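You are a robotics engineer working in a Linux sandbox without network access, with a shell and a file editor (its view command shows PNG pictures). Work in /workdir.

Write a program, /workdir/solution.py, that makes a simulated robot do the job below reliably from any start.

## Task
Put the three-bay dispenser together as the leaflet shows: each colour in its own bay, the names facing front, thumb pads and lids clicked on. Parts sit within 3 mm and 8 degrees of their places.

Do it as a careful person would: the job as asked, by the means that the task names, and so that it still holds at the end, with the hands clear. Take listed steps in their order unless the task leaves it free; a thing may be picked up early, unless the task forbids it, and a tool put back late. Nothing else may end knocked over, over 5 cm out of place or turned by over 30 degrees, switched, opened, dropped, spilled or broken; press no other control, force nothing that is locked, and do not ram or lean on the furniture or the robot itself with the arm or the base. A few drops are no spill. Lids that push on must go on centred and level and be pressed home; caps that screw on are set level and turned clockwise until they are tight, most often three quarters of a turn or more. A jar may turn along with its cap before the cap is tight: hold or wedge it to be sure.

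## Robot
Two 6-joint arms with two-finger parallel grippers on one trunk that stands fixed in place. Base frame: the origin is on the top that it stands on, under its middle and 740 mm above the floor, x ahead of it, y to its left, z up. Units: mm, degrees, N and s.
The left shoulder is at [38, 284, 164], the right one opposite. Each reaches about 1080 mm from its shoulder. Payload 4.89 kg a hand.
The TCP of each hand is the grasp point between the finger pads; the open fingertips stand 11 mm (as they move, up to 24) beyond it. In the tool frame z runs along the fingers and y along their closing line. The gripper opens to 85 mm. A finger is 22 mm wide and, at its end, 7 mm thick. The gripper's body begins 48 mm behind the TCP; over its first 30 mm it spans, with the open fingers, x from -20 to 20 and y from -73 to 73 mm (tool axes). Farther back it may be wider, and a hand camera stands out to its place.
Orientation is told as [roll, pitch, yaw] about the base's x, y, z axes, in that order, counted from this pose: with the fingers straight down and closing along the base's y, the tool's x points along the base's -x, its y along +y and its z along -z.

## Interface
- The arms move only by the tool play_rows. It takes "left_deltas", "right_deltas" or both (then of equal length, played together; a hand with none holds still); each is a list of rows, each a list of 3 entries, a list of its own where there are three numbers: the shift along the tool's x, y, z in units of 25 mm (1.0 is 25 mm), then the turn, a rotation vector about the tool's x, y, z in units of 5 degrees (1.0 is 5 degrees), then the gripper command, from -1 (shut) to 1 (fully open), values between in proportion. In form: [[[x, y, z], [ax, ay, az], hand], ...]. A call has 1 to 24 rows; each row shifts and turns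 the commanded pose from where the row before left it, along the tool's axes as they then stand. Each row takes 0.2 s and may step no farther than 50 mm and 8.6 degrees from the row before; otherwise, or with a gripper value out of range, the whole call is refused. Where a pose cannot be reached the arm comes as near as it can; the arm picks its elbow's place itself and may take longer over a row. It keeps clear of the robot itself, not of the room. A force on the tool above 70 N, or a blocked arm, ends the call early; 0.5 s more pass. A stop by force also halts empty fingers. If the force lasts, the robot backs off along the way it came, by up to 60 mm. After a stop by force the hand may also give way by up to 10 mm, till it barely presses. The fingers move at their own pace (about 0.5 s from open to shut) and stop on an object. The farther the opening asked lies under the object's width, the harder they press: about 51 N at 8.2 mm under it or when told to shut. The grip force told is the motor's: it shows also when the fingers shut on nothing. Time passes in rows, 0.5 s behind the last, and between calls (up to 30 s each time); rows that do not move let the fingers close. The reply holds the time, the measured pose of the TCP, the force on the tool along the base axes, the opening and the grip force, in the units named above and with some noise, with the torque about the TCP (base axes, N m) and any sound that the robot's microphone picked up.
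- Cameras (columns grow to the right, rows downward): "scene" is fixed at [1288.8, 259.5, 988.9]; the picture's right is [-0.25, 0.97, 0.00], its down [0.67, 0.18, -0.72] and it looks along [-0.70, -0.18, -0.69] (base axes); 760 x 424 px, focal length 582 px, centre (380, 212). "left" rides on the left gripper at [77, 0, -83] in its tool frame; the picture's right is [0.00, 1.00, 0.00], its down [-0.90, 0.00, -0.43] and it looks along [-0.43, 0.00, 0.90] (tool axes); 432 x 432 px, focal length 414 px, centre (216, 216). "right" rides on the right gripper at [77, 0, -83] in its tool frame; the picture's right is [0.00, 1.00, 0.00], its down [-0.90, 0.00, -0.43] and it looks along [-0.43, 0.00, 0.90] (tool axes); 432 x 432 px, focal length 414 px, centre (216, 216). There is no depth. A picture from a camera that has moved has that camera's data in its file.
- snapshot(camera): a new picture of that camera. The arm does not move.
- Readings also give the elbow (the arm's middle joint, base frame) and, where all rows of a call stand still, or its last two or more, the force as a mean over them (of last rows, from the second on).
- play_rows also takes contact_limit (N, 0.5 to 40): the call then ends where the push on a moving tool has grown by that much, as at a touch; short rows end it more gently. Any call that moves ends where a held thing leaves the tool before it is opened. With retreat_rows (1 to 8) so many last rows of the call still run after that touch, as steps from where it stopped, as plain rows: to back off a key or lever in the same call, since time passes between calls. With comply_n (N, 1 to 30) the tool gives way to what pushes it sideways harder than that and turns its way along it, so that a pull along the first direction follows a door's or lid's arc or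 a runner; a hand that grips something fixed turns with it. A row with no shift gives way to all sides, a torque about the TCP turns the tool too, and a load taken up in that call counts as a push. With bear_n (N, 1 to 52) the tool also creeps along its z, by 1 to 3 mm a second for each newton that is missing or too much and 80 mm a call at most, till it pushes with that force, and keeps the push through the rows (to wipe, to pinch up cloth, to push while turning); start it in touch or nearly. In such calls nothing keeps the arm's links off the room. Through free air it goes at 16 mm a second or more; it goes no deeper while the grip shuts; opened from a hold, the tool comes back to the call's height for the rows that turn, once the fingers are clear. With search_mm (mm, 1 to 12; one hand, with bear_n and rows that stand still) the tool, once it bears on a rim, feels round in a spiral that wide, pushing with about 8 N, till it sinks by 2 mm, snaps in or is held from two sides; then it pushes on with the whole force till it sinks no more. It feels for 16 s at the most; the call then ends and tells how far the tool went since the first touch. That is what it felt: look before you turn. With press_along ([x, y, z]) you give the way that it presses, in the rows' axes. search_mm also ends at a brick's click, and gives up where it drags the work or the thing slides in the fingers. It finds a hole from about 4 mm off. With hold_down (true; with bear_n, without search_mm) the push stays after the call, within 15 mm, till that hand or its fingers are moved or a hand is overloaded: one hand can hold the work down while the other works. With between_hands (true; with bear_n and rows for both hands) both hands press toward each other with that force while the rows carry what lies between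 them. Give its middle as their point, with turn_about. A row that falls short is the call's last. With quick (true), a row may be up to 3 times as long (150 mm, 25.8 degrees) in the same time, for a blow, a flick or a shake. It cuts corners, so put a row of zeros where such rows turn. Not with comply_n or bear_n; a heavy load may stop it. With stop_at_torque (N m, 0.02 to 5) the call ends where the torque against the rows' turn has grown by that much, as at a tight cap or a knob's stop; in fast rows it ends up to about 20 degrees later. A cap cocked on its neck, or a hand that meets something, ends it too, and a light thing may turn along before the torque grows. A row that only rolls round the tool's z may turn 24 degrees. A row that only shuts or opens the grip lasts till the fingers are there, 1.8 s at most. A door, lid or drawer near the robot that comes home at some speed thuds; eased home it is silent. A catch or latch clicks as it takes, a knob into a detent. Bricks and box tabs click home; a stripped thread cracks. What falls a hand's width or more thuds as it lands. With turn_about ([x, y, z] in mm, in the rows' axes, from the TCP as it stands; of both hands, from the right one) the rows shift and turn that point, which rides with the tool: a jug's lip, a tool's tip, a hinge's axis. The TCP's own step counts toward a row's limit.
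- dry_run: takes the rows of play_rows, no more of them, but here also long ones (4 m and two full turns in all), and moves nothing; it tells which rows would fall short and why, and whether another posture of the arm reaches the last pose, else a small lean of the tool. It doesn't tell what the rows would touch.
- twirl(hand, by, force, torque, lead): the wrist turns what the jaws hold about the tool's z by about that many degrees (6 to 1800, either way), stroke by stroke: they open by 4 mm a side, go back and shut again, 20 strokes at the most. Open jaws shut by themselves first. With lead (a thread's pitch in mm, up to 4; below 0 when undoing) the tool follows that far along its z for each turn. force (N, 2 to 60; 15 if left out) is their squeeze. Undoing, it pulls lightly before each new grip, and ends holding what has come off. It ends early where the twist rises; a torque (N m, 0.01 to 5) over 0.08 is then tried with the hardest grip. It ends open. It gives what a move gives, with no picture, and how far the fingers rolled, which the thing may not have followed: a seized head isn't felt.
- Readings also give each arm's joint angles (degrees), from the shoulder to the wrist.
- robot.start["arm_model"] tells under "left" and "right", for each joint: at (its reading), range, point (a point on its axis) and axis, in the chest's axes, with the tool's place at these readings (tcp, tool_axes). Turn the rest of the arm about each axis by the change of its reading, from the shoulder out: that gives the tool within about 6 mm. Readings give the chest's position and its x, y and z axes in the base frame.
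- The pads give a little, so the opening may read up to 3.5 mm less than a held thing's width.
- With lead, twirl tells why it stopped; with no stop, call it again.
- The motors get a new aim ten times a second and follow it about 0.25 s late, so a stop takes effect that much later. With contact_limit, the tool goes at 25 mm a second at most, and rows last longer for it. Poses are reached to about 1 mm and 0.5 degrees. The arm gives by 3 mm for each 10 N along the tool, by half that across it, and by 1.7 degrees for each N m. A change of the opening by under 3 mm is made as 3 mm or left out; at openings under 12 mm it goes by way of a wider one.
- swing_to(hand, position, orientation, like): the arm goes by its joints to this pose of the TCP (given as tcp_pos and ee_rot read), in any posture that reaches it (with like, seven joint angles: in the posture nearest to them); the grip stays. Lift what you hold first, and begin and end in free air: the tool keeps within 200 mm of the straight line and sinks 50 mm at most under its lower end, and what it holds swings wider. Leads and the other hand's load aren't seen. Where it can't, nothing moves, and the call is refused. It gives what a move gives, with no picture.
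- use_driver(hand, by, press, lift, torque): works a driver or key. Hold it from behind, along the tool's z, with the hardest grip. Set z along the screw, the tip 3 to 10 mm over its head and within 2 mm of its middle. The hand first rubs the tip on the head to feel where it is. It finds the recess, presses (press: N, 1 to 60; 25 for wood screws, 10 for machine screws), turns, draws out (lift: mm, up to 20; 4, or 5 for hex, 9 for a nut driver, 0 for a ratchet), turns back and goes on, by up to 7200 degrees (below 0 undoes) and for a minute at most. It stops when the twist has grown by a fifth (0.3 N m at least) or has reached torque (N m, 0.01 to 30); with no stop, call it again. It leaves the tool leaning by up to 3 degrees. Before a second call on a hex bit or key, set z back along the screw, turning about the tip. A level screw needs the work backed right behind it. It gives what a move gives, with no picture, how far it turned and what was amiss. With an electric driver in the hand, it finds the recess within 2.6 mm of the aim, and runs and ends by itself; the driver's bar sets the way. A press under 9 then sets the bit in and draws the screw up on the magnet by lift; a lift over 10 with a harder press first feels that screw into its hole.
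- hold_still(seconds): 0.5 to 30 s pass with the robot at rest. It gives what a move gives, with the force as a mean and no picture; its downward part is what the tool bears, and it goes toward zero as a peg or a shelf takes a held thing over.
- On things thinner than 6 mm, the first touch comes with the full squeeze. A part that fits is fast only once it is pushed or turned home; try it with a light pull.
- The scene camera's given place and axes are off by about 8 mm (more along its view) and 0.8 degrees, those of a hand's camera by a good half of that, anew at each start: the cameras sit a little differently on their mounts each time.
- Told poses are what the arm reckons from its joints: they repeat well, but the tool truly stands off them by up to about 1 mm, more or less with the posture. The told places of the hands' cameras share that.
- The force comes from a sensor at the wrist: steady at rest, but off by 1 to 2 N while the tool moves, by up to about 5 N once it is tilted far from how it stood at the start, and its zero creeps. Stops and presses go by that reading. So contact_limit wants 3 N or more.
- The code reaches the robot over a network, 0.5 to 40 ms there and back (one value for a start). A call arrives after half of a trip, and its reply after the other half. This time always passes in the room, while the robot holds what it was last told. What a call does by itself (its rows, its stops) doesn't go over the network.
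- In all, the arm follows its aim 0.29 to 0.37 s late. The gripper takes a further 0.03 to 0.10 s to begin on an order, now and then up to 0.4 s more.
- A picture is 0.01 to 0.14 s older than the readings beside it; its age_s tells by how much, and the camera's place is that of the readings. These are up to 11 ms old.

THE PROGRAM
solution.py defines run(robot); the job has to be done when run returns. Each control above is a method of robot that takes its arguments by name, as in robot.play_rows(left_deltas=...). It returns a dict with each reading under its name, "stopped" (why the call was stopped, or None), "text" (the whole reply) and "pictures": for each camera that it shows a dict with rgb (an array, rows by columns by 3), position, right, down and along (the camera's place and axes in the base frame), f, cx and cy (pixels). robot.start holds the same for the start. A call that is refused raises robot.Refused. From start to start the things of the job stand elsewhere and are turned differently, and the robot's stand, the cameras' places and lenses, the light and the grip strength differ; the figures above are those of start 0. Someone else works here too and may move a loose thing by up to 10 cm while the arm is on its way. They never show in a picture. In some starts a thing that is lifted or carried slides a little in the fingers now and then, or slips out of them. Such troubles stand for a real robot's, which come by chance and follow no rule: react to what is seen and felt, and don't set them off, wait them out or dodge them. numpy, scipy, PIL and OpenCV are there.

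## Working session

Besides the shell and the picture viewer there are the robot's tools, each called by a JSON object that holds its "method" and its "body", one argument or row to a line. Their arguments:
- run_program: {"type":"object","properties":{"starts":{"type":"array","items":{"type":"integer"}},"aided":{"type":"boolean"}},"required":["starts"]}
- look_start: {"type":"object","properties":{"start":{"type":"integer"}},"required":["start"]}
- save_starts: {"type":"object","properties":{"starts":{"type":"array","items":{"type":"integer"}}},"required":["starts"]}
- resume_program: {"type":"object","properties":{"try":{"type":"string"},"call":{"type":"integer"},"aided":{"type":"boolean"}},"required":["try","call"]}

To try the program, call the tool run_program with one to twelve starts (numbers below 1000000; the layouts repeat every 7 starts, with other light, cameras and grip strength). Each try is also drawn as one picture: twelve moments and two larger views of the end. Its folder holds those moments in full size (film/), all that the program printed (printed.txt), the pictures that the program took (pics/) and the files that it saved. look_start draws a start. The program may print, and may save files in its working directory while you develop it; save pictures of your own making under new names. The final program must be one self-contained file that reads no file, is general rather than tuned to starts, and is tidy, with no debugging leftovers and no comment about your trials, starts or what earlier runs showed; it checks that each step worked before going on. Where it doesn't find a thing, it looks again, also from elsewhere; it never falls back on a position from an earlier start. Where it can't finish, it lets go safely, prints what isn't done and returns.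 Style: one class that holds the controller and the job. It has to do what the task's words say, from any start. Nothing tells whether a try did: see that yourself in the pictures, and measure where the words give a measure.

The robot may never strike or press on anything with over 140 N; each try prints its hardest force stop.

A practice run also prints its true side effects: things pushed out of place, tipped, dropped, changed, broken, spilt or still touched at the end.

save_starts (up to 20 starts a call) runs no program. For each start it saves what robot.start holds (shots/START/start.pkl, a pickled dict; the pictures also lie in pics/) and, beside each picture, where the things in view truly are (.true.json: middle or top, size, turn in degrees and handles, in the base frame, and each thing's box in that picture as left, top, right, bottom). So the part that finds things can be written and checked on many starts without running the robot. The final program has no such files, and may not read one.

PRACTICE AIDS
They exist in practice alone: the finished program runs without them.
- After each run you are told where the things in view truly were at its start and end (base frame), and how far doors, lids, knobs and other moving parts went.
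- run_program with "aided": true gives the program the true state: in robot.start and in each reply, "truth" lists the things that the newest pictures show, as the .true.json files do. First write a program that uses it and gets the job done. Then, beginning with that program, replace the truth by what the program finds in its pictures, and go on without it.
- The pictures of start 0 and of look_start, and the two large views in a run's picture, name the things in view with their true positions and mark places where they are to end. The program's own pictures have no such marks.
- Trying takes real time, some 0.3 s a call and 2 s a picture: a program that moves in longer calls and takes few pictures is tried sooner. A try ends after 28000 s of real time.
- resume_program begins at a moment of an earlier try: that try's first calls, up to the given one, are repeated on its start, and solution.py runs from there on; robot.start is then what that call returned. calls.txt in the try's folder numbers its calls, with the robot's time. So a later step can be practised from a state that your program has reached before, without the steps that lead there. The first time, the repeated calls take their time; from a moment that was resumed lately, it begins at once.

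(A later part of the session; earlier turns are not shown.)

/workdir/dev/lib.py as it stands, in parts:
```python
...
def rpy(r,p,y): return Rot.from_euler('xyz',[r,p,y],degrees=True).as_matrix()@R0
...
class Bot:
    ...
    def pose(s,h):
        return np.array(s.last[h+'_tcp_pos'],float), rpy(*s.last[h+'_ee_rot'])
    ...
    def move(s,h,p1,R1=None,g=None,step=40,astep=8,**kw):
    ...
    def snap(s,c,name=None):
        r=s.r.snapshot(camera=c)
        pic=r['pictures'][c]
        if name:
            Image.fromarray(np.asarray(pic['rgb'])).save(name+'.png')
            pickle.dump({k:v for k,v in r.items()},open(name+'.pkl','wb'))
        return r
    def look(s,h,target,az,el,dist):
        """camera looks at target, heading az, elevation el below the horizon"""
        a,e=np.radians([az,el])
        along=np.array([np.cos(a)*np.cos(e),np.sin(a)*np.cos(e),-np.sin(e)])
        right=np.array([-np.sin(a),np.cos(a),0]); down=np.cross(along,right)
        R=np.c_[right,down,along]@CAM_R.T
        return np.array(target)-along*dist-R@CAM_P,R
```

View /tmp/a.png

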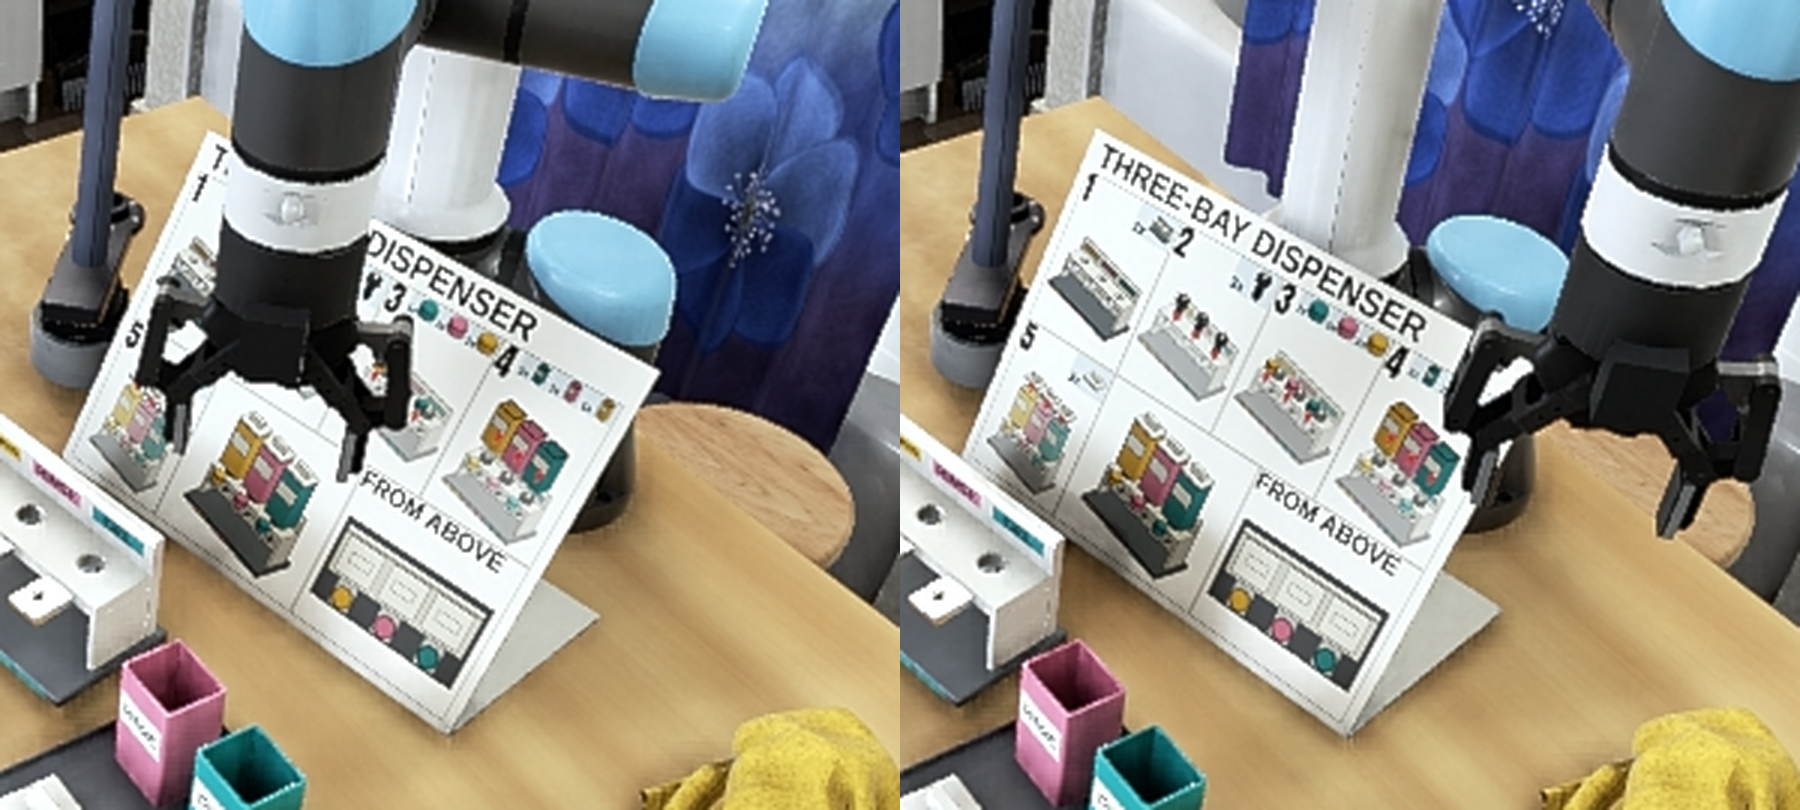

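```bash
cd /workdir; cat > dev/kin.py <<'EOF'
import numpy as np
from scipy.spatial.transform import Rotation as Rot
class Arm:
    def __init__(s,start,h):
        m=start['arm_model'][h]
        s.idx=[0,1,3,4,5,6]
        s.q0=np.array(m['at'])[s.idx]; s.P=np.array(m['point'])[s.idx]+[0,0,164]; s.A=np.array(m['axis'])[s.idx]
        s.A/=np.linalg.norm(s.A,axis=1)[:,None]
        s.tcp=np.array(m['tcp'])+[0,0,164]; s.R=np.array(m['tool_axes']).T; s.rng=np.array(m['range'])[s.idx]
    def fk(s,q):
        R=np.eye(3);t=np.zeros(3);P=[];A=[]
        for i in range(6):
            P.append(R@s.P[i]+t);A.append(R@s.A[i])
            r=Rot.from_rotvec(s.A[i]*np.radians(q[i]-s.q0[i])).as_matrix()
            t=t+R@(s.P[i]-r@s.P[i]);R=R@r
        return R@s.tcp+t,R@s.R,np.array(P),np.array(A)
    def ik(s,p,R,q=None):
        q=s.q0.copy() if q is None else np.array(q,float)
        for it in range(100):
            pp,RR,P,A=s.fk(q)
            e=np.r_[p-pp,200*Rot.from_matrix(R@RR.T).as_rotvec()]
            if np.linalg.norm(e)<.1: return q
            J=np.r_[np.cross(A,pp-P).T,200*A.T]
            d=np.degrees(np.linalg.solve(J.T@J+100*np.eye(6),J.T@e))
            q=np.clip(q+d*min(1,15/np.abs(d).max()),s.rng[:,0],s.rng[:,1])
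        return None
EOF
cat > dev/a1.py <<'EOF'
import sys;sys.path.insert(0,'/workdir/dev')
from lib import *; from kin import *; import json
for i in range(7):
    s=pickle.load(open(f'/workdir/shots/{i}/start.pkl','rb'))
    t=json.load(open(f'/workdir/shots/{i}/pics/000_scene.true.json'))['things']
    L=Arm(s,'left');Rr=Arm(s,'right')
    lf=[x for x in t if 'leaflet' in x['name']][0];a=np.radians(lf['yaw'])
    u=np.array([np.cos(a),np.sin(a),0]);v=np.array([-np.sin(a),np.cos(a),0]);c=np.array(lf['centre'][:2]+[0])
    pts=np.array([c+u*x+v*(-96.5+153*k)+[0,0,265*k] for x in np.linspace(-210,210,43) for k in np.linspace(0,1,31)])
    def clear(q):
        _,_,P,A=L.fk(q)
        sh=P[1];el=P[2]+A[1]*((sh-P[2])@A[1])
        d=el-sh;k=np.clip((pts-sh)@d/(d@d),0,1)
        return np.linalg.norm(pts-sh-k[:,None]*d,axis=1).min()
    print('start',i,'q0',L.q0[:2],'clear0',clear(L.q0).round())
    if i==0: print('test',clear([-15.7,-1,83,82,90,-15]))
    for x in sorted(t,key=lambda x:x['name']):
        if 'chamber' in x['name']:
            p=np.array(x['centre'][:2]+[85 if 'lid' not in x['name'] else 30]);out=[]
            for tilt in (0,15,30,40):
                R=rpy(0,-tilt,x['yaw']);q=L.ik(p,R);q2=Rr.ik(p+[0,0,0],R)
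                out.append(f"t{tilt}: L j1={q[0]:.0f} j2={q[1]:.0f} c={clear(q):.0f} R el={'--' if q2 is None else round(q2[2])}")
            print('  ',x['name'][:8],' | '.join(out))
EOF
python3 dev/a1.py
```

```text
start 0 q0 [ 9.13 -0.61] clear0 92.0
test 44.82622471280506
   chamber  t0: L j1=20 j2=26 c=62 R el=84 | t15: L j1=26 j2=27 c=72 R el=97 | t30: L j1=32 j2=30 c=75 R el=107 | t40: L j1=35 j2=33 c=74 R el=111
   chamber  t0: L j1=12 j2=28 c=42 R el=63 | t15: L j1=18 j2=29 c=51 R el=79 | t30: L j1=23 j2=31 c=54 R el=90 | t40: L j1=26 j2=34 c=51 R el=95
   chamber  t0: L j1=6 j2=32 c=24 R el=31 | t15: L j1=10 j2=32 c=31 R el=55 | t30: L j1=15 j2=34 c=33 R el=70 | t40: L j1=18 j2=37 c=31 R el=76
   gel cham t0: L j1=6 j2=13 c=63 R el=58 | t15: L j1=12 j2=13 c=75 R el=74 | t30: L j1=19 j2=15 c=82 R el=87 | t40: L j1=23 j2=19 c=82 R el=92
   rinse ch t0: L j1=15 j2=9 c=87 R el=79 | t15: L j1=22 j2=10 c=102 R el=93 | t30: L j1=29 j2=13 c=110 R el=103 | t40: L j1=33 j2=17 c=112 R el=109
   shampoo  t0: L j1=-1 j2=18 c=42 R el=20 | t15: L j1=4 j2=17 c=51 R el=50 | t30: L j1=9 j2=19 c=56 R el=66 | t40: L j1=13 j2=23 c=55 R el=73
start 1 q0 [ 8.02 -1.62] clear0 80.0
   chamber  t0: L j1=20 j2=26 c=54 R el=84 | t15: L j1=26 j2=27 c=62 R el=97 | t30: L j1=32 j2=30 c=65 R el=107 | t40: L j1=35 j2=33 c=63 R el=111
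   chamber  t0: L j1=12 j2=28 c=37 R el=63 | t15: L j1=18 j2=29 c=44 R el=79 | t30: L j1=23 j2=31 c=46 R el=90 | t40: L j1=26 j2=34 c=43 R el=95
   chamber  t0: L j1=6 j2=32 c=22 R el=31 | t15: L j1=10 j2=32 c=28 R el=55 | t30: L j1=15 j2=34 c=29 R el=70 | t40: L j1=18 j2=37 c=26 R el=76
   gel cham t0: L j1=6 j2=13 c=56 R el=58 | t15: L j1=12 j2=13 c=66 R el=74 | t30: L j1=19 j2=15 c=72 R el=87 | t40: L j1=22 j2=19 c=72 R el=92
   rinse ch t0: L j1=15 j2=9 c=77 R el=79 | t15: L j1=22 j2=10 c=90 R el=93 | t30: L j1=29 j2=13 c=98 R el=103 | t40: L j1=33 j2=17 c=99 R el=109
   shampoo  t0: L j1=-1 j2=18 c=39 R el=20 | t15: L j1=4 j2=17 c=46 R el=50 | t30: L j1=9 j2=19 c=50 R el=66 | t40: L j1=13 j2=23 c=49 R el=73
start 2 q0 [ 26.2  -10.94] clear0 109.0
   chamber  t0: L j1=21 j2=27 c=34 R el=84 | t15: L j1=27 j2=28 c=41 R el=97 | t30: L j1=32 j2=31 c=44 R el=107 | t40: L j1=36 j2=34 c=42 R el=112
   chamber  t0: L j1=13 j2=30 c=20 R el=63 | t15: L j1=18 j2=30 c=26 R el=79 | t30: L j1=24 j2=32 c=28 R el=90 | t40: L j1=27 j2=35 c=26 R el=95
   chamber  t0: L j1=6 j2=33 c=8 R el=32 | t15: L j1=11 j2=33 c=13 R el=56 | t30: L j1=16 j2=35 c=13 R el=70 | t40: L j1=19 j2=38 c=11 R el=76
   gel cham t0: L j1=7 j2=14 c=38 R el=59 | t15: L j1=13 j2=14 c=47 R el=75 | t30: L j1=20 j2=17 c=52 R el=88 | t40: L j1=23 j2=20 c=52 R el=93
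   rinse ch t0: L j1=16 j2=11 c=57 R el=80 | t15: L j1=23 j2=11 c=68 R el=94 | t30: L j1=30 j2=15 c=75 R el=105 | t40: L j1=34 j2=18 c=76 R el=110
   shampoo  t0: L j1=-0 j2=19 c=23 R el=23 | t15: L j1=5 j2=18 c=29 R el=51 | t30: L j1=10 j2=20 c=33 R el=67 | t40: L j1=14 j2=24 c=32 R el=74
start 3 q0 [ -3.24 -12.36] clear0 89.0
   chamber  t0: L j1=12 j2=20 c=66 R el=71 | t15: L j1=18 j2=21 c=76 R el=85 | t30: L j1=24 j2=24 c=80 R el=96 | t40: L j1=28 j2=28 c=78 R el=101
   chamber  t0: L j1=4 j2=24 c=45 R el=45 | t15: L j1=9 j2=24 c=54 R el=65 | t30: L j1=15 j2=27 c=56 R el=77 | t40: L j1=18 j2=31 c=52 R el=83
   chamber  t0: L j1=-2 j2=29 c=27 R el=-- | t15: L j1=2 j2=28 c=34 R el=35 | t30: L j1=7 j2=31 c=35 R el=54 | t40: L j1=10 j2=34 c=31 R el=61
   gel cham t0: L j1=-4 j2=8 c=59 R el=34 | t15: L j1=1 j2=8 c=70 R el=57 | t30: L j1=7 j2=11 c=76 R el=71 | t40: L j1=11 j2=16 c=75 R el=78
   rinse ch t0: L j1=4 j2=3 c=83 R el=63 | t15: L j1=11 j2=3 c=98 R el=79 | t30: L j1=18 j2=7 c=108 R el=90 | t40: L j1=23 j2=11 c=109 R el=96
   shampoo  t0: L j1=-10 j2=15 c=40 R el=-- | t15: L j1=-6 j2=14 c=48 R el=20 | t30: L j1=-2 j2=16 c=51 R el=46 | t40: L j1=2 j2=20 c=49 R el=55
start 4 q0 [ -4.19 -13.09] clear0 91.0
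   chamber  t0: L j1=14 j2=24 c=65 R el=72 | t15: L j1=20 j2=25 c=74 R el=86 | t30: L j1=26 j2=28 c=77 R el=97 | t40: L j1=29 j2=31 c=75 R el=102
   chamber  t0: L j1=6 j2=28 c=45 R el=46 | t15: L j1=12 j2=28 c=53 R el=66 | t30: L j1=17 j2=30 c=55 R el=78 | t40: L j1=20 j2=34 c=52 R el=84
   chamber  t0: L j1=0 j2=32 c=27 R el=-- | t15: L j1=4 j2=31 c=34 R el=36 | t30: L j1=9 j2=34 c=35 R el=55 | t40: L j1=12 j2=37 c=31 R el=62
   gel cham t0: L j1=-1 j2=12 c=62 R el=38 | t15: L j1=5 j2=12 c=73 R el=60 | t30: L j1=11 j2=15 c=79 R el=74 | t40: L j1=15 j2=19 c=78 R el=80
   rinse ch t0: L j1=8 j2=8 c=86 R el=66 | t15: L j1=14 j2=8 c=100 R el=82 | t30: L j1=21 j2=11 c=108 R el=93 | t40: L j1=26 j2=15 c=109 R el=98
   shampoo  t0: L j1=-7 j2=18 c=42 R el=-- | t15: L j1=-3 j2=17 c=51 R el=26 | t30: L j1=2 j2=19 c=55 R el=49 | t40: L j1=5 j2=23 c=53 R el=58
start 5 q0 [ 15.64 -23.91] clear0 105.0
   chamber  t0: L j1=13 j2=22 c=27 R el=72 | t15: L j1=19 j2=23 c=36 R el=86 | t30: L j1=25 j2=26 c=41 R el=97 | t40: L j1=29 j2=30 c=40 R el=102
   chamber  t0: L j1=5 j2=26 c=8 R el=47 | t15: L j1=11 j2=26 c=16 R el=66 | t30: L j1=16 j2=29 c=19 R el=78 | t40: L j1=19 j2=32 c=17 R el=84
   chamber  t0: L j1=-1 j2=30 c=2 R el=-- | t15: L j1=3 j2=30 c=3 R el=36 | t30: L j1=8 j2=32 c=4 R el=55 | t40: L j1=11 j2=35 c=3 R el=62
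   gel cham t0: L j1=-2 j2=10 c=20 R el=37 | t15: L j1=3 j2=10 c=31 R el=59 | t30: L j1=10 j2=13 c=37 R el=73 | t40: L j1=14 j2=17 c=37 R el=80
   rinse ch t0: L j1=6 j2=5 c=43 R el=66 | t15: L j1=13 j2=5 c=57 R el=81 | t30: L j1=20 j2=9 c=66 R el=92 | t40: L j1=25 j2=13 c=68 R el=98
   shampoo  t0: L j1=-9 j2=16 c=2 R el=-- | t15: L j1=-4 j2=15 c=10 R el=25 | t30: L j1=0 j2=17 c=14 R el=49 | t40: L j1=4 j2=21 c=12 R el=57
start 6 q0 [ 3.1  -6.47] clear0 81.0
   chamber  t0: L j1=20 j2=26 c=57 R el=84 | t15: L j1=26 j2=27 c=65 R el=97 | t30: L j1=32 j2=30 c=69 R el=107 | t40: L j1=35 j2=33 c=67 R el=112
   chamber  t0: L j1=12 j2=28 c=38 R el=63 | t15: L j1=18 j2=29 c=46 R el=79 | t30: L j1=23 j2=31 c=48 R el=90 | t40: L j1=26 j2=34 c=46 R el=95
   chamber  t0: L j1=6 j2=32 c=21 R el=31 | t15: L j1=10 j2=32 c=28 R el=55 | t30: L j1=15 j2=34 c=29 R el=70 | t40: L j1=18 j2=37 c=26 R el=76
   gel cham t0: L j1=6 j2=13 c=58 R el=58 | t15: L j1=12 j2=13 c=69 R el=74 | t30: L j1=19 j2=15 c=76 R el=87 | t40: L j1=23 j2=19 c=76 R el=92
   rinse ch t0: L j1=15 j2=9 c=81 R el=79 | t15: L j1=22 j2=10 c=94 R el=93 | t30: L j1=29 j2=13 c=103 R el=103 | t40: L j1=33 j2=17 c=104 R el=109
   shampoo  t0: L j1=-1 j2=18 c=38 R el=20 | t15: L j1=4 j2=17 c=47 R el=50 | t30: L j1=9 j2=19 c=51 R el=66 | t40: L j1=13 j2=23 c=50 R el=73
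```

```bash
cd /workdir; cat > dev/e2.py <<'EOF'
def run(robot):
    b=Bot(robot)
    T={}
    for t in robot.start['truth']: T.setdefault(t['name'],[]).append(t)
    b.move('right',[600,-250,420],rpy(0,0,70))
    b.move('right',[600,-250,420],rpy(0,0,150))
    b.move('right',[520,-200,480],rpy(0,-65,155)); b.snap('right','room0')
    b.move('right',[520,-200,520],rpy(0,-90,155)); b.snap('right','room1')
    b.move('right',[520,-200,480],rpy(0,-75,115)); b.snap('right','room2')
    b.snap('scene','scene0')
    b.move('right',[520,-200,480],rpy(0,-65,180)); b.snap('right','room3')
    b.move('right',[520,-200,380],rpy(0,-35,155)); b.snap('right','room4')
EOF
cat dev/lib.py dev/e2.py > solution.py
```

```text
(no output)
```

{"method": "run_program", "body": {
  "starts": [0,4],
  "aided": true
}}

```text
start 0: the program ran to its end; ended at 15 s after 13 calls; force stops 0; side effects: none; picture: runs/004_start0/film.png
truly, at the start (base frame, mm): dispenser frame middle [324.0, 20.0, 56.0], turned 55.0 degrees; dispenser pump middle [76.0, -207.0, 37.0], turned 48.0 degrees; shampoo chamber middle [601.0, 297.0, 54.0], turned 45.0 degrees; dispenser pump middle [119.0, -159.0, 37.0], turned 48.0 degrees; rinse chamber middle [474.0, 170.0, 54.0], turned 45.0 degrees; dispenser pump middle [163.0, -111.0, 37.0], turned 48.0 degrees; gel chamber middle [537.0, 233.0, 54.0], turned 45.0 degrees; chamber lid middle [544.0, 99.0, 17.0], turned 45.0 degrees; yellow thumb pad middle [197.0, -230.0, 13.0], turned 48.0 degrees; chamber lid middle [608.0, 163.0, 17.0], turned 45.0 degrees; pink thumb pad middle [241.0, -181.0, 13.0], turned 48.0 degrees; chamber lid middle [672.0, 226.0, 17.0], turned 45.0 degrees; teal thumb pad middle [153.0, -278.0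, 13.0], turned 48.0 degrees; dispenser tray middle [573.0, 198.0, 6.0], turned 45.0 degrees; dispenser leaflet middle [189.0, 244.0, 133.0], turned 56.0 degrees
truly, at the end (base frame, mm): dispenser frame middle [324.0, 20.0, 56.0], turned 55.0 degrees; dispenser pump middle [76.0, -207.0, 37.0], turned 48.0 degrees; shampoo chamber middle [601.0, 297.0, 54.0], turned 45.0 degrees; dispenser pump middle [119.0, -159.0, 37.0], turned 48.0 degrees; rinse chamber middle [474.0, 170.0, 54.0], turned 45.0 degrees; dispenser pump middle [163.0, -111.0, 37.0], turned 48.0 degrees; gel chamber middle [537.0, 233.0, 54.0], turned 45.0 degrees; chamber lid middle [544.0, 99.0, 17.0], turned 45.0 degrees; yellow thumb pad middle [197.0, -230.0, 13.0], turned 48.0 degrees; chamber lid middle [608.0, 163.0, 17.0], turned 45.0 degrees; pink thumb pad middle [241.0, -181.0, 13.0], turned 48.0 degrees; chamber lid middle [672.0, 226.0, 17.0], turned 45.0 degrees; teal thumb pad middle [153.0, -278.0, 13.0], turned 48.0 degrees; dispenser tray middle [573.0, 198.0, 6.0], turned 45.0 degrees; dispenser leaflet middle [189.0, 244.0, 133.0], turned 56.0 degrees
right t 2.4 at [ 600.6 -250.2  419.9] [0.0, -0.1, 69.9] err [ 0.6 -0.2 -0.1] 0.14 F [0.1, 0.2, 0.0] w 85.1 J [3.7, 8.9, 0.0, 69.6, 78.5, 89.8, -66.2] []
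right t 5.2 at [ 599.7 -250.   419.3] [0.1, -0.2, 150.2] err [-0.3  0.  -0.7] 0.3 F [0.4, 0.2, -0.5] w 85.1 J [3.8, 9.0, 0.0, 69.5, 78.3, 90.0, -146.4] []
right t 7.7 at [ 520.5 -199.9  480.6] [0.2, -64.6, 154.6] err [0.5 0.1 0.6] 0.46 F [0.9, -4.5, 0.3] w 85.1 J [-0.6, 37.4, 0.0, 26.6, 1.6, 68.0, -168.8] []
right t 9.2 at [ 519.7 -199.   509.9] [13.7, -82.9, 141.3] err [ -0.3   1.  -10.1] 7.1 F [1.7, -6.0, 0.5] w 85.1 J [-1.2, 49.8, 0.0, 9.6, -23.1, 66.5, -175.3] []
right t 11.1 at [ 519.8 -200.4  479.9] [-0.4, -75.4, 115.4] err [-0.2 -0.4 -0.1] 0.41 F [2.5, -5.2, 1.4] w 85.1 J [-13.1, 15.8, 0.0, 65.3, 14.1, 40.4, -162.2] []
right t 13.6 at [ 518.9 -200.6  479. ] [-1.3, -66.5, 169.4] err [-1.1 -0.6 -1. ] 11.89 F [0.5, -4.3, 0.3] w 85.1 J [3.3, 50.9, 0.0, 2.4, -12.4, 75.9, -174.3] []
right t 15.4 at [ 519.2 -200.3  379.7] [0.3, -35.6, 154.9] err [-0.8 -0.3 -0.3] 0.65 F [0.7, -1.9, 0.9] w 85.1 J [2.6, 16.7, 0.0, 64.6, 48.9, 74.6, -156.9] []

start 4: the program ran to its end; ended at 16 s after 13 calls; force stops 0; side effects: none; picture: runs/004_start4/film.png
truly, at the start (base frame, mm): dispenser frame middle [311.0, 72.0, 56.0], turned 44.0 degrees; dispenser pump middle [65.0, -128.0, 37.0], turned 45.0 degrees; shampoo chamber middle [616.0, 356.0, 54.0], turned 45.0 degrees; dispenser pump middle [111.0, -82.0, 37.0], turned 45.0 degrees; rinse chamber middle [489.0, 227.0, 54.0], turned 45.0 degrees; dispenser pump middle [157.0, -37.0, 37.0], turned 45.0 degrees; gel chamber middle [552.0, 291.0, 54.0], turned 45.0 degrees; chamber lid middle [560.0, 157.0, 17.0], turned 45.0 degrees; yellow thumb pad middle [185.0, -157.0, 13.0], turned 45.0 degrees; chamber lid middle [624.0, 221.0, 17.0], turned 45.0 degrees; pink thumb pad middle [231.0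, -111.0, 13.0], turned 45.0 degrees; chamber lid middle [687.0, 285.0, 17.0], turned 45.0 degrees; teal thumb pad middle [138.0, -203.0, 13.0], turned 45.0 degrees; dispenser leaflet middle [240.0, 300.0, 133.0], turned 56.0 degrees; dispenser tray middle [588.0, 256.0, 6.0], turned 45.0 degrees
truly, at the end (base frame, mm): dispenser frame middle [311.0, 72.0, 56.0], turned 44.0 degrees; dispenser pump middle [65.0, -128.0, 37.0], turned 45.0 degrees; shampoo chamber middle [616.0, 356.0, 54.0], turned 45.0 degrees; dispenser pump middle [111.0, -82.0, 37.0], turned 45.0 degrees; rinse chamber middle [489.0, 227.0, 54.0], turned 45.0 degrees; dispenser pump middle [157.0, -37.0, 37.0], turned 45.0 degrees; gel chamber middle [552.0, 291.0, 54.0], turned 45.0 degrees; chamber lid middle [560.0, 157.0, 17.0], turned 45.0 degrees; yellow thumb pad middle [185.0, -157.0, 13.0], turned 45.0 degrees; chamber lid middle [624.0, 221.0, 17.0], turned 45.0 degrees; pink thumb pad middle [231.0, -111.0, 13.0], turned 45.0 degrees; chamber lid middle [687.0, 285.0, 17.0], turned 45.0 degrees; teal thumb pad middle [138.0, -203.0, 13.0], turned 45.0 degrees; dispenser leaflet middle [240.0, 300.0, 133.0], turned 56.0 degrees; dispenser tray middle [588.0, 256.0, 6.0], turned 45.0 degrees
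right t 2.5 at [ 600.5 -250.2  419.7] [0.0, 0.0, 70.0] err [ 0.5 -0.2 -0.3] 0.0 F [0.5, 0.4, -0.3] w 85.1 J [3.8, 9.0, 0.0, 69.5, 78.5, 90.0, -66.3] []
right t 5.3 at [ 600.5 -250.1  419.6] [-0.2, -0.1, 150.0] err [ 0.5 -0.1 -0.4] 0.22 F [0.1, 0.3, -0.5] w 85.1 J [3.7, 8.9, 0.0, 69.6, 78.5, 89.8, -146.4] []
right t 7.8 at [ 519.7 -199.8  480.5] [0.3, -64.8, 154.5] err [-0.3  0.2  0.5] 0.33 F [1.7, 3.6, -0.2] w 85.1 J [-0.6, 37.3, 0.0, 27.0, 1.6, 67.9, -168.8] []
right t 9.3 at [ 519.8 -199.1  509.5] [12.0, -82.9, 143.3] err [ -0.2   0.9 -10.5] 7.11 F [2.5, 4.1, -0.2] w 85.1 J [-1.1, 50.2, 0.0, 8.8, -23.5, 66.7, -175.5] []
right t 11.4 at [ 520.  -200.4  480.1] [1.2, -75.2, 113.7] err [ 0.  -0.4  0.1] 0.39 F [1.7, 3.7, 0.5] w 85.1 J [-13.1, 15.8, 0.0, 65.3, 14.3, 40.4, -161.6] []
right t 13.9 at [ 518.1 -200.9  478.6] [-2.0, -66.2, 171.0] err [-1.9 -0.9 -1.4] 10.92 F [2.1, 3.1, 0.2] w 85.1 J [3.5, 50.7, 0.0, 2.6, -12.2, 76.5, -174.8] []
right t 15.6 at [ 519.6 -200.   380.5] [0.2, -35.3, 154.6] err [-0.4  0.   0.5] 0.44 F [0.6, 2.4, 0.8] w 85.1 J [2.6, 16.6, 0.0, 64.7, 49.1, 74.4, -156.6] []
```

```bash
cd /workdir; cat > dev/mont.py <<'EOF'
import sys
from PIL import Image
def mont(files,out,cols,s=1,rot=0):
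    ims=[Image.open(f).convert('RGB').rotate(rot) for f in files]
    W=int(max(i.size[0] for i in ims)*s);H=int(max(i.size[1] for i in ims)*s)
    o=Image.new('RGB',(W*cols,H*((len(ims)+cols-1)//cols)))
    for k,m in enumerate(ims): o.paste(m.resize((int(m.size[0]*s),int(m.size[1]*s)),Image.LANCZOS),((k%cols)*W,(k//cols)*H))
    o.save(out)
if __name__=='__main__': mont(sys.argv[5:],sys.argv[1],int(sys.argv[2]),float(sys.argv[3]),int(sys.argv[4]))
EOF
python3 dev/mont.py /tmp/a.png 4 1 180 runs/004_start0/room{0,1,2,4}.png runs/004_start4/room{0,1,2,4}.png
```

```text
(no output)
```

View /tmp/a.png

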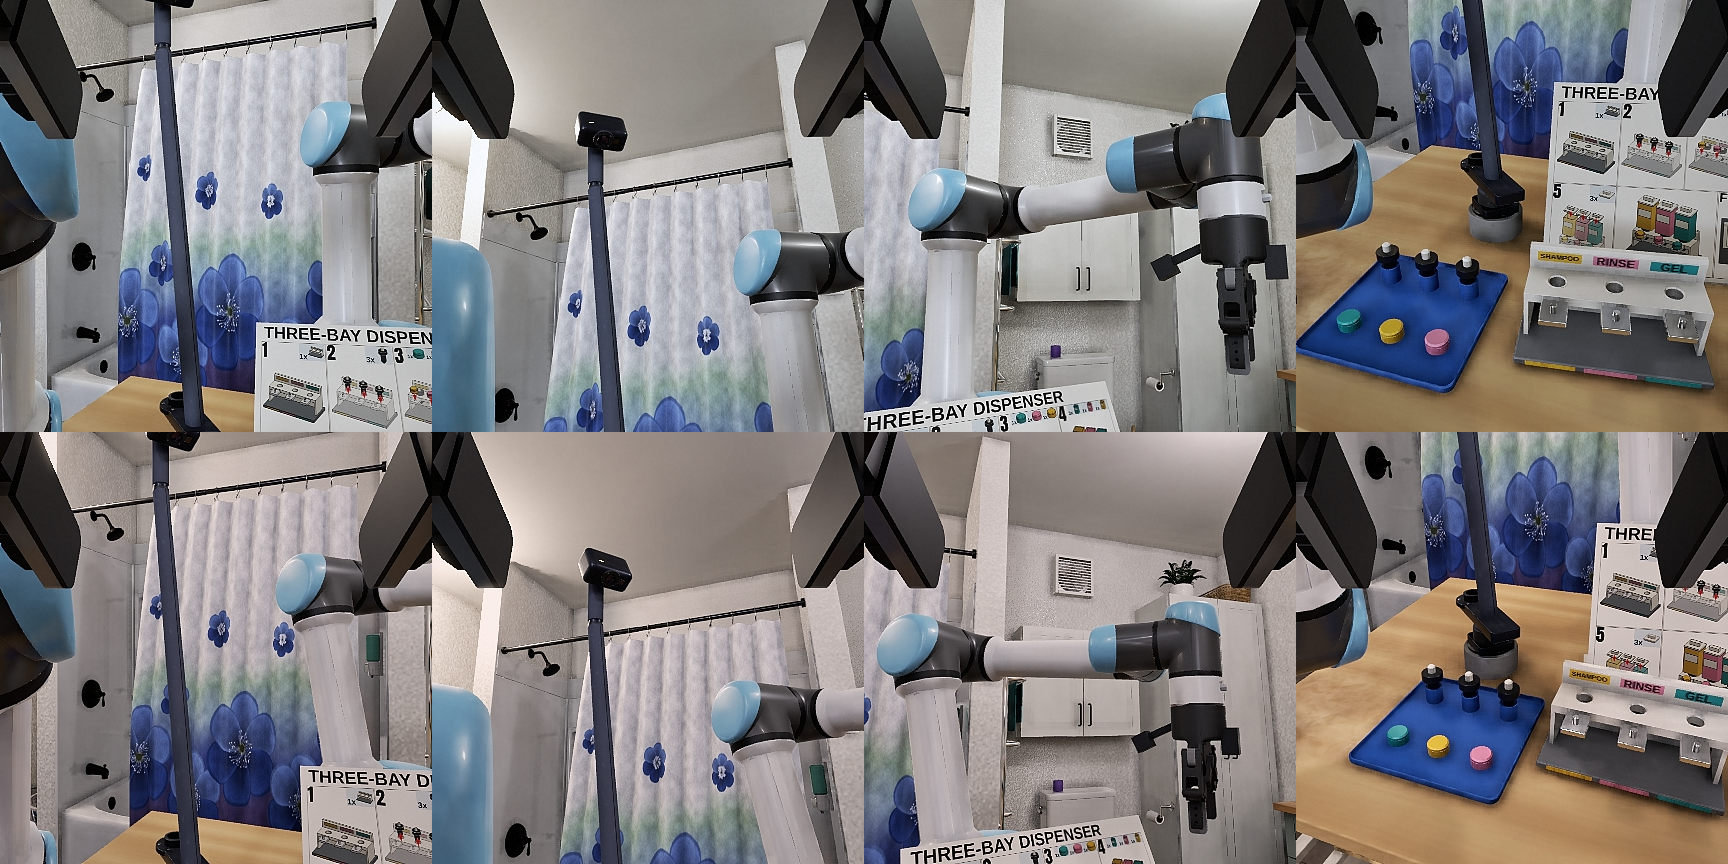

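```bash
cd /workdir; cat > dev/e3.py <<'EOF'
def run(robot):
    b=Bot(robot)
    T={}
    for t in robot.start['truth']: T.setdefault(t['name'],[]).append(t)
    L=Arm(robot.start,'left')
    q=L.q0.copy(); q[1]=-18; q[2]=48; q[3]=q[1]+q[2]; 
    p,R,_,_=L.fk(q)
    p0,_=b.pose('left')
    b.move('left',[p0[0],p0[1],480]); b.move('left',p,R)
    b.snap('scene','scene0')
    f=T['dispenser frame'][0]; y=f['yaw']; c=np.array(f['centre'][:2]+[75.]); a=np.radians(y)
    u=np.array([np.cos(a),np.sin(a),0]); v=np.array([-np.sin(a),np.cos(a),0])
    b.move('right',[420,-100,330],rpy(0,0,y+90))
    k=0
    for du,az,el,d in [(0,90,65,330),(0,90,88,300),(-60,90,65,200),(60,90,65,200),(0,90,40,260),(0,45,55,260),(0,0,65,300),(0,-45,65,300),(0,-90,65,300)]:
        p,R=b.look('right',c+u*du,y+az,el,d); b.move('right',p,R); b.snap('right',f'fr{k}'); k+=1
    pu=sorted(T['dispenser pump'],key=lambda t:t['centre'][0]); c=np.array(pu[2]['centre'])
    k=0
    for az,el,d in [(45,65,300),(135,65,300),(135,65,190),(150,40,200),(150,85,190)]:
        p,R=b.look('right',c,az,el,d); p[2]=max(p[2],135); b.move('right',p,R); b.snap('right',f'pu{k}'); k+=1
    c=np.array(T['pink thumb pad'][0]['centre']);k=0
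    for az,el,d in [(150,65,260),(150,50,170),(150,85,170)]:
        p,R=b.look('right',c,az,el,d); b.move('right',p,R); b.snap('right',f'pad{k}'); k+=1
    b.move('right',[350,-100,300])
    c=np.array(T['rinse chamber'][0]['centre'])+[0,0,30];k=0
    for az,el,d in [(135,50,300),(135,88,200),(90,60,220),(45,65,300)]:
        p,R=b.look('right',c,az,el,d); b.move('right',p,R); b.snap('right',f'ch{k}'); k+=1
    c=np.array(sorted(T['chamber lid'],key=lambda t:t['centre'][0])[0]['centre']);k=0
    for az,el,d in [(45,65,260),(45,88,220),(90,50,220),(135,35,260)]:
        p,R=b.look('right',c,az,el,d); p[2]=max(p[2],135); b.move('right',p,R); b.snap('right',f'lid{k}'); k+=1
    # reach tests
    for name in ['teal thumb pad','yellow thumb pad','dispenser pump']:
        t=sorted(T[name],key=lambda t:t['centre'][0])[0]
        for yaw in (135,):
          for tilt in (0,15,30):
            p,R=b.pose('right')
            p1=np.array(t['centre'])+[0,0,5 if 'pad' in name else 20];R1=rpy(0,-tilt,yaw if 'pump' in name else 180)
            rv=Rot.from_matrix(R.T@R1).as_rotvec(degrees=True)
            r=robot.dry_run(right_deltas=[[list(R.T@(p1+[0,0,150]-p)/25),list(rv/5),0],[list(R1.T@[0,0,-150]/25),[0,0,0],0]])
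            print(name,tilt,r['text'],{k:v for k,v in r.items() if k!='text'})
EOF
cat dev/lib.py dev/kin.py dev/e3.py > solution.py
```

```text
(no output)
```

{"method": "run_program", "body": {
  "starts": [0],
  "aided": true
}}

```text
start 0: the program ran to its end; ended at 56 s after 64 calls; force stops 0; side effects: none; picture: runs/005_start0/film.png
truly, at the start (base frame, mm): dispenser frame middle [324.0, 20.0, 56.0], turned 55.0 degrees; dispenser pump middle [76.0, -207.0, 37.0], turned 48.0 degrees; shampoo chamber middle [601.0, 297.0, 54.0], turned 45.0 degrees; dispenser pump middle [119.0, -159.0, 37.0], turned 48.0 degrees; rinse chamber middle [474.0, 170.0, 54.0], turned 45.0 degrees; dispenser pump middle [163.0, -111.0, 37.0], turned 48.0 degrees; gel chamber middle [537.0, 233.0, 54.0], turned 45.0 degrees; chamber lid middle [544.0, 99.0, 17.0], turned 45.0 degrees; yellow thumb pad middle [197.0, -230.0, 13.0], turned 48.0 degrees; chamber lid middle [608.0, 163.0, 17.0], turned 45.0 degrees; pink thumb pad middle [241.0, -181.0, 13.0], turned 48.0 degrees; chamber lid middle [672.0, 226.0, 17.0], turned 45.0 degrees; teal thumb pad middle [153.0, -278.0, 13.0], turned 48.0 degrees; dispenser tray middle [573.0, 198.0, 6.0], turned 45.0 degrees; dispenser leaflet middle [189.0, 244.0, 133.0], turned 56.0 degrees
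truly, at the end (base frame, mm): dispenser frame middle [324.0, 20.0, 56.0], turned 55.0 degrees; dispenser pump middle [76.0, -207.0, 37.0], turned 48.0 degrees; shampoo chamber middle [601.0, 297.0, 54.0], turned 45.0 degrees; dispenser pump middle [119.0, -159.0, 37.0], turned 48.0 degrees; rinse chamber middle [474.0, 170.0, 54.0], turned 45.0 degrees; dispenser pump middle [163.0, -111.0, 37.0], turned 48.0 degrees; gel chamber middle [537.0, 233.0, 54.0], turned 45.0 degrees; chamber lid middle [544.0, 99.0, 17.0], turned 45.0 degrees; yellow thumb pad middle [197.0, -230.0, 13.0], turned 48.0 degrees; chamber lid middle [608.0, 163.0, 17.0], turned 45.0 degrees; pink thumb pad middle [241.0, -181.0, 13.0], turned 48.0 degrees; chamber lid middle [672.0, 226.0, 17.0], turned 45.0 degrees; dispenser tray middle [573.0, 198.0, 6.0], turned 45.0 degrees
30 right hand would fall short: row 1, 2 (row 1: the arm would meet the robot's body; short by 63.0 mm and 0.0 degrees; no clear posture reaches the last pose from here; it does with the tool turned by [-28.0, -2.0, 11.0] degrees about the base axes) {'stopped': None, 'right hand would fall short': "row 1, 2 (row 1: the arm would meet the robot's body; short by 63.0 mm and 0.0 degrees; no clear posture reaches the last pose from here; it does with the tool turned by [-28.0, -2.0, 11.0] degrees about the base axes)", 'truth': [{'name': 'dispenser frame', 'centre': [324.0, 20.0, 56.0], 'size': [230.0, 115.0, 112.0], 'yaw': 55.0, 'tilt': 0, 'foot_top_z': [0.0, 112.0]}, {'name': 'dispenser pump', 'centre': [76.0, -207.0, 37.0], 'size': [34.0, 34.0, 66.0], 'yaw': 48.0, 'tilt': 0, 'foot_top_z': [4.0, 70.0]}, {'name': 'shampoo chamber', 'centre': [601.0, 297.0, 54.0], 'size': [58.0, 50.0, 100.0], 'yaw': 45.0, 'tilt': 0, 'foot_top_z':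 [4.0, 104.0]}, {'name': 'dispenser pump', 'centre': [119.0, -159.0, 37.0], 'size': [34.0, 34.0, 66.0], 'yaw': 48.0, 'tilt': 0, 'foot_top_z': [4.0, 70.0]}, {'name': 'rinse chamber', 'centre': [474.0, 170.0, 54.0], 'size': [58.0, 50.0, 100.0], 'yaw': 45.0, 'tilt': 0, 'foot_top_z': [4.0, 104.0]}, {'name': 'dispenser pump', 'centre': [163.0, -111.0, 37.0], 'size': [34.0, 34.0, 66.0], 'yaw': 48.0, 'tilt': 0, 'foot_top_z': [4.0, 70.0]}, {'name': 'gel chamber', 'centre': [537.0, 233.0, 54.0], 'size': [58.0, 50.0, 100.0], 'yaw': 45.0, 'tilt': 0, 'foot_top_z': [4.0, 104.0]}, {'name': 'chamber lid', 'centre': [544.0, 99.0, 17.0], 'size': [58.0, 50.0, 25.0], 'yaw': 45.0, 'tilt': 0, 'foot_top_z': [4.0, 29.0]}, {'name': 'yellow thumb pad', 'centre': [197.0, -230.0, 13.0], 'size': [30.0, 30.0, 17.0], 'yaw': 48.0, 'tilt': 0, 'foot_top_z': [4.0, 21.0]}, {'name': 'chamber lid', 'centre': [608.0, 163.0, 17.0], 'size': [58.0, 50.0, 25.0], 'yaw': 45.0, 'tilt': 0, 'foot_top_z': [4.0, 29.0]}, {'name': 'pink thumb pad', 'centre': [241.0, -181.0, 13.0], 'size': [30.0, 30.0, 17.0], 'yaw': 48.0, 'tilt': 0, 'foot_top_z': [4.0, 21.0]}, {'name': 'chamber lid', 'centre': [672.0, 226.0, 17.0], 'size': [58.0, 50.0, 25.0], 'yaw': 45.0, 'tilt': 0, 'foot_top_z': [4.0, 29.0]}, {'name': 'teal thumb pad', 'centre': [153.0, -278.0, 13.0], 'size': [30.0, 30.0, 17.0], 'yaw': 48.0, 'tilt': 0, 'foot_top_z': [4.0, 21.0]}, {'name': 'dispenser tray', 'centre': [573.0, 198.0, 6.0], 'size': [290.0, 220.0, 11.0], 'yaw': 45.0, 'tilt': 0, 'foot_top_z': [0.0, 11.0]}], 'pictures': {}}
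```

```bash
cd /workdir/runs/005_start0; cut -c1-330 printed.txt; python3 ../../dev/mont.py /tmp/a.png 3 1.4 180 fr{0..8}.png;  python3 ../../dev/mont.py /tmp/b.png 4 1.1 180 pu{0..4}.png pad{0..2}.png ch{0..3}.png lid{0..3}.png
```

```text
left t 1.4 at [519.5 210.2 480.7] [0.0, -0.1, -0.1] err [-0.4  0.   0.7] 0.1 F [0.3, 0.2, -0.1] w 85.1 J [9.1, 2.5, 0.0, 67.6, 70.1, 90.0, 9.1] []
left t 4.0 at [201.5 261.3 665.2] [-0.1, -0.2, 0.0] err [ 0.2 -0.2 -0.5] 0.21 F [0.2, 0.6, -0.5] w 85.1 J [9.2, -18.2, 0.0, 48.3, 30.3, 90.0, 9.1] []
right t 8.6 at [419.8 -99.6 329.3] [-0.1, 0.0, 144.9] err [-0.2  0.4 -0.7] 0.14 F [0.5, 0.2, -0.4] w 85.1 J [25.5, -3.9, 0.0, 96.4, 92.5, 89.9, -119.4] []
right t 9.8 at [375.4 -16.1 290.5] [-0.1, 0.7, 144.9] err [-0.2  0.1 -0.1] 0.34 F [0.3, -0.2, -0.5] w 85.1 J [37.1, 0.8, 0.0, 97.5, 98.6, 90.6, -107.7] []
right t 11.1 at [301.6  35.  267.7] [0.1, 23.3, 145.4] err [-0.1 -0.6 -0.4] 0.38 F [0.7, 0.8, -0.9] w 85.1 J [57.8, 5.1, 0.0, 98.9, 102.9, 113.3, -87.3] []
right t 12.5 at [295.9 -33.7 173.8] [-0.1, 0.1, 144.9] err [-0.3  0.1  1.1] 0.32 F [-0.1, 0.0, -0.4] w 85.1 J [41.4, -2.7, 0.0, 118.8, 116.3, 90.1, -103.5] []
right t 14.0 at [365.2  64.5 171.5] [0.2, 0.3, 144.9] err [ 0.2 -0.  -1.2] 0.24 F [0.5, 0.3, -0.1] w 85.1 J [44.4, 13.8, 0.0, 100.8, 114.4, 90.4, -100.4] []
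right t 15.5 at [401.8 -34.9 199.8] [-0.2, -24.5, 144.9] err [ 0.3 -0.6  1.1] 0.28 F [0.3, -1.6, 0.4] w 85.1 J [23.1, 7.5, 0.0, 103.9, 98.0, 69.2, -124.2] []
right t 17.4 at [334.  -38.4 218.6] [-0.2, -9.6, 100.3] err [-0.3  0.1 -0.4] 0.33 F [0.6, -0.3, -0.5] w 85.1 J [33.0, -6.2, 0.0, 116.5, 114.2, 81.2, -67.0] []
right t 19.3 at [295.3 -20.8 263.3] [0.1, 0.5, 55.0] err [ 0.2  0.4 -0.1] 0.15 F [0.1, 0.3, -0.2] w 85.1 J [42.7, -5.1, 0.0, 107.1, 101.5, 90.0, -12.3] []
right t 21.2 at [274.7  11.3 263.6] [-0.2, 0.6, 10.2] err [0.3 0.  0.2] 0.35 F [0.3, 0.4, -0.7] w 85.1 J [47.3, -2.4, 0.0, 104.5, 101.4, 89.8, 37.1] []
right t 23.1 at [282.4  48.7 263.1] [0.2, 0.1, -35.1] err [-0.4 -0.2 -0.3] 0.37 F [0.3, -0.1, -0.4] w 85.1 J [49.6, 2.3, 0.0, 100.0, 102.5, 89.9, 84.7] []
right t 26.1 at [ 127.1 -145.4  225.4] [0.4, 0.5, 44.9] err [-0.3  1.2  0. ] 0.43 F [0.4, 0.1, -0.2] w 85.1 J [47.6, -34.3, 0.0, 131.1, 96.4, 89.6, 2.7] []
right t 29.2 at [ 198.9 -147.3  225.9] [0.2, 0.5, 135.1] err [ 0.3 -0.7  0.5] 0.25 F [0.1, 0.5, -0.4] w 85.1 J [37.5, -29.6, 0.0, 129.2, 99.5, 90.5, -97.6] []
right t 30.5 at [ 165.8 -114.   135.3] [-0.1, 0.7, 134.9] err [ 0.1 -0.3  0.3] 0.34 F [0.1, 0.2, -0.1] w 85.1 J [47.0, -20.7, 0.0, 138.8, 118.1, 90.7, -87.9] []
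right t 32.0 at [ 205.3 -134.7  135.1] [-0.5, -24.8, 150.4] err [0.2 0.6 0.1] 0.53 F [-0.1, -1.4, -0.1] w 85.1 J [21.2, -19.6, 0.0, 137.3, 101.8, 70.8, -131.9] []
right t 33.9 at [140.3 -98.  135. ] [0.2, 20.6, 149.9] err [ 0.4 -0.3  0. ] 0.33 F [0.2, 0.8, -1.1] w 85.1 J [67.4, -12.1, 0.0, 134.9, 119.8, 110.4, -81.9] []
right t 35.6 at [ 269.6 -198.1  164.4] [0.0, 0.0, 150.1] err [-0.4 -0.4 -0.7] 0.4 F [0.4, 0.2, -0.5] w 85.1 J [20.6, -27.1, 0.0, 137.4, 110.3, 90.0, -129.5] []
right t 37.0 at [ 252.8 -187.9   82.2] [0.1, -14.2, 149.8] err [-0.2  0.  -0.1] 0.45 F [0.0, -0.8, 0.2] w 85.1 J [14.7, -16.9, 0.0, 143.9, 116.8, 80.1, -136.1] []
right t 38.7 at [ 216.7 -166.8   78.1] [0.1, 20.2, 150.3] err [ 0.3 -0.   0.4] 0.34 F [0.7, 1.2, -0.7] w 85.1 J [48.2, -13.3, 0.0, 148.9, 139.8, 109.8, -102.8] []
right t 40.8 at [350.2 -99.8 299.4] [0.3, 20.0, 150.3] err [ 0.2  0.2 -0.6] 0.28 F [0.2, 1.1, -1.0] w 85.1 J [40.4, -11.5, 0.0, 111.1, 106.5, 108.8, -111.1] []
right t 43.1 at [543.8 100.5 254. ] [-0.1, -14.4, 135.0] err [ 0.9 -0.6  1.1] 0.23 F [0.7, -1.0, -0.2] w 85.1 J [31.4, 29.3, 0.0, 66.6, 92.5, 76.0, -104.0] []
right t 44.9 at [451.9 192.4 177.6] [-0.2, 23.5, 134.9] err [-0.4  0.7  0.5] 0.21 F [0.7, 1.1, -0.8] w 85.1 J [54.3, 37.8, 0.0, 65.9, 99.8, 113.2, -79.8] []
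right t 47.0 at [474.1 143.2 197.5] [0.1, -4.6, 89.7] err [ 0.1 -0.2 -0.5] 0.31 F [0.4, -0.1, -0.3] w 85.1 J [41.4, 27.2, 0.0, 78.9, 109.0, 86.5, -48.2] []
right t 48.9 at [438.8 134.  272.9] [-0.1, 0.3, 45.1] err [ 0.4 -0.4  0.5] 0.17 F [0.0, 0.0, -0.3] w 85.1 J [44.2, 23.4, 0.0, 72.3, 95.4, 90.1, -1.0] []
right t 50.4 at [519.7  75.1 168.6] [0.1, 0.4, 45.3] err [-0.6 -0.2 -0.5] 0.32 F [0.2, 0.1, -0.5] w 85.1 J [35.7, 27.2, 0.0, 82.2, 109.0, 89.9, -9.6] []
right t 51.7 at [565.3 120.7 134.6] [0.2, 23.6, 44.9] err [ 0.1  0.5 -0.4] 0.33 F [-0.5, -0.5, -0.7] w 85.1 J [37.4, 53.8, 0.0, 39.0, 69.4, 92.8, -6.9] []
right t 54.0 at [544.1  52.6 134.7] [-0.4, -14.8, 90.2] err [ 0.1 -0.4 -0.3] 0.44 F [1.2, 0.0, 0.3] w 85.1 J [28.2, 25.0, 0.0, 94.6, 127.0, 77.2, -61.1] []
right t 56.0 at [618.3  25.  134.8] [0.2, -29.9, 134.8] err [ 0.   0.3 -0.2] 0.35 F [0.4, -2.1, 0.3] w 85.1 J [18.7, 37.5, 0.0, 72.1, 95.3, 63.5, -119.5] []
teal thumb pad 0 right hand would fall short: row 2 (row 2: the arm would meet the robot's body; short by 130.0 mm and 0.0 degrees; no clear posture reaches the last pose from here; it does with the tool turned by [-11.0, -11.0, 0.0] degrees about the base axes) {'stopped': None, 'right hand would fall short': "row 2 (row 2: the
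teal thumb pad 15 right hand would fall short: row 2 (row 2: the arm would meet the robot's body; short by 103.0 mm and 0.0 degrees; no clear posture reaches the last pose from here; it does with the tool turned by [-10.0, -11.0, 3.0] degrees about the base axes) {'stopped': None, 'right hand would fall short': "row 2 (row 2: th
teal thumb pad 30 right hand would fall short: row 1, 2 (row 1: joint 6 at its end (1 is at the shoulder); short by 12.0 mm and 1.0 degrees; another posture of the arm reaches the last pose) {'stopped': None, 'right hand would fall short': 'row 1, 2 (row 1: joint 6 at its end (1 is at the shoulder); short by 12.0 mm and 1.0 degr
yellow thumb pad 0 right hand would fall short: row 2 (row 2: the arm would meet the robot's body; short by 25.0 mm and 0.0 degrees; no clear posture reaches the last pose from here; it does with the tool turned by [11.0, -11.0, 0.0] degrees about the base axes) {'stopped': None, 'right hand would fall short': "row 2 (row 2: the
yellow thumb pad 15 every row is in reach {'stopped': None, 'every row is in reach': '', 'truth': [{'name': 'dispenser frame', 'centre': [324.0, 20.0, 56.0], 'size': [230.0, 115.0, 112.0], 'yaw': 55.0, 'tilt': 0, 'foot_top_z': [0.0, 112.0]}, {'name': 'dispenser pump', 'centre': [76.0, -207.0, 37.0], 'size': [34.0, 34.0, 66.0], '
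yellow thumb pad 30 every row is in reach {'stopped': None, 'every row is in reach': '', 'truth': [{'name': 'dispenser frame', 'centre': [324.0, 20.0, 56.0], 'size': [230.0, 115.0, 112.0], 'yaw': 55.0, 'tilt': 0, 'foot_top_z': [0.0, 112.0]}, {'name': 'dispenser pump', 'centre': [76.0, -207.0, 37.0], 'size': [34.0, 34.0, 66.0], '
dispenser pump 0 right hand would fall short: row 2 (row 2: the arm would meet the robot's body; short by 4.0 mm and 0.0 degrees; no clear posture reaches the last pose from here; it does with the tool turned by [11.0, -11.0, 0.0] degrees about the base axes) {'stopped': None, 'right hand would fall short': "row 2 (row 2: the ar
dispenser pump 15 right hand would fall short: row 1, 2 (row 1: the arm would meet the robot's body; short by 29.0 mm and 1.0 degrees; no clear posture reaches the last pose from here; it does with the tool turned by [-15.0, 0.0, 3.0] degrees about the base axes) {'stopped': None, 'right hand would fall short': "row 1, 2 (row 1:
dispenser pump 30 right hand would fall short: row 1, 2 (row 1: the arm would meet the robot's body; short by 63.0 mm and 0.0 degrees; no clear posture reaches the last pose from here; it does with the tool turned by [-28.0, -2.0, 11.0] degrees about the base axes) {'stopped': None, 'right hand would fall short': "row 1, 2 (row 
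```

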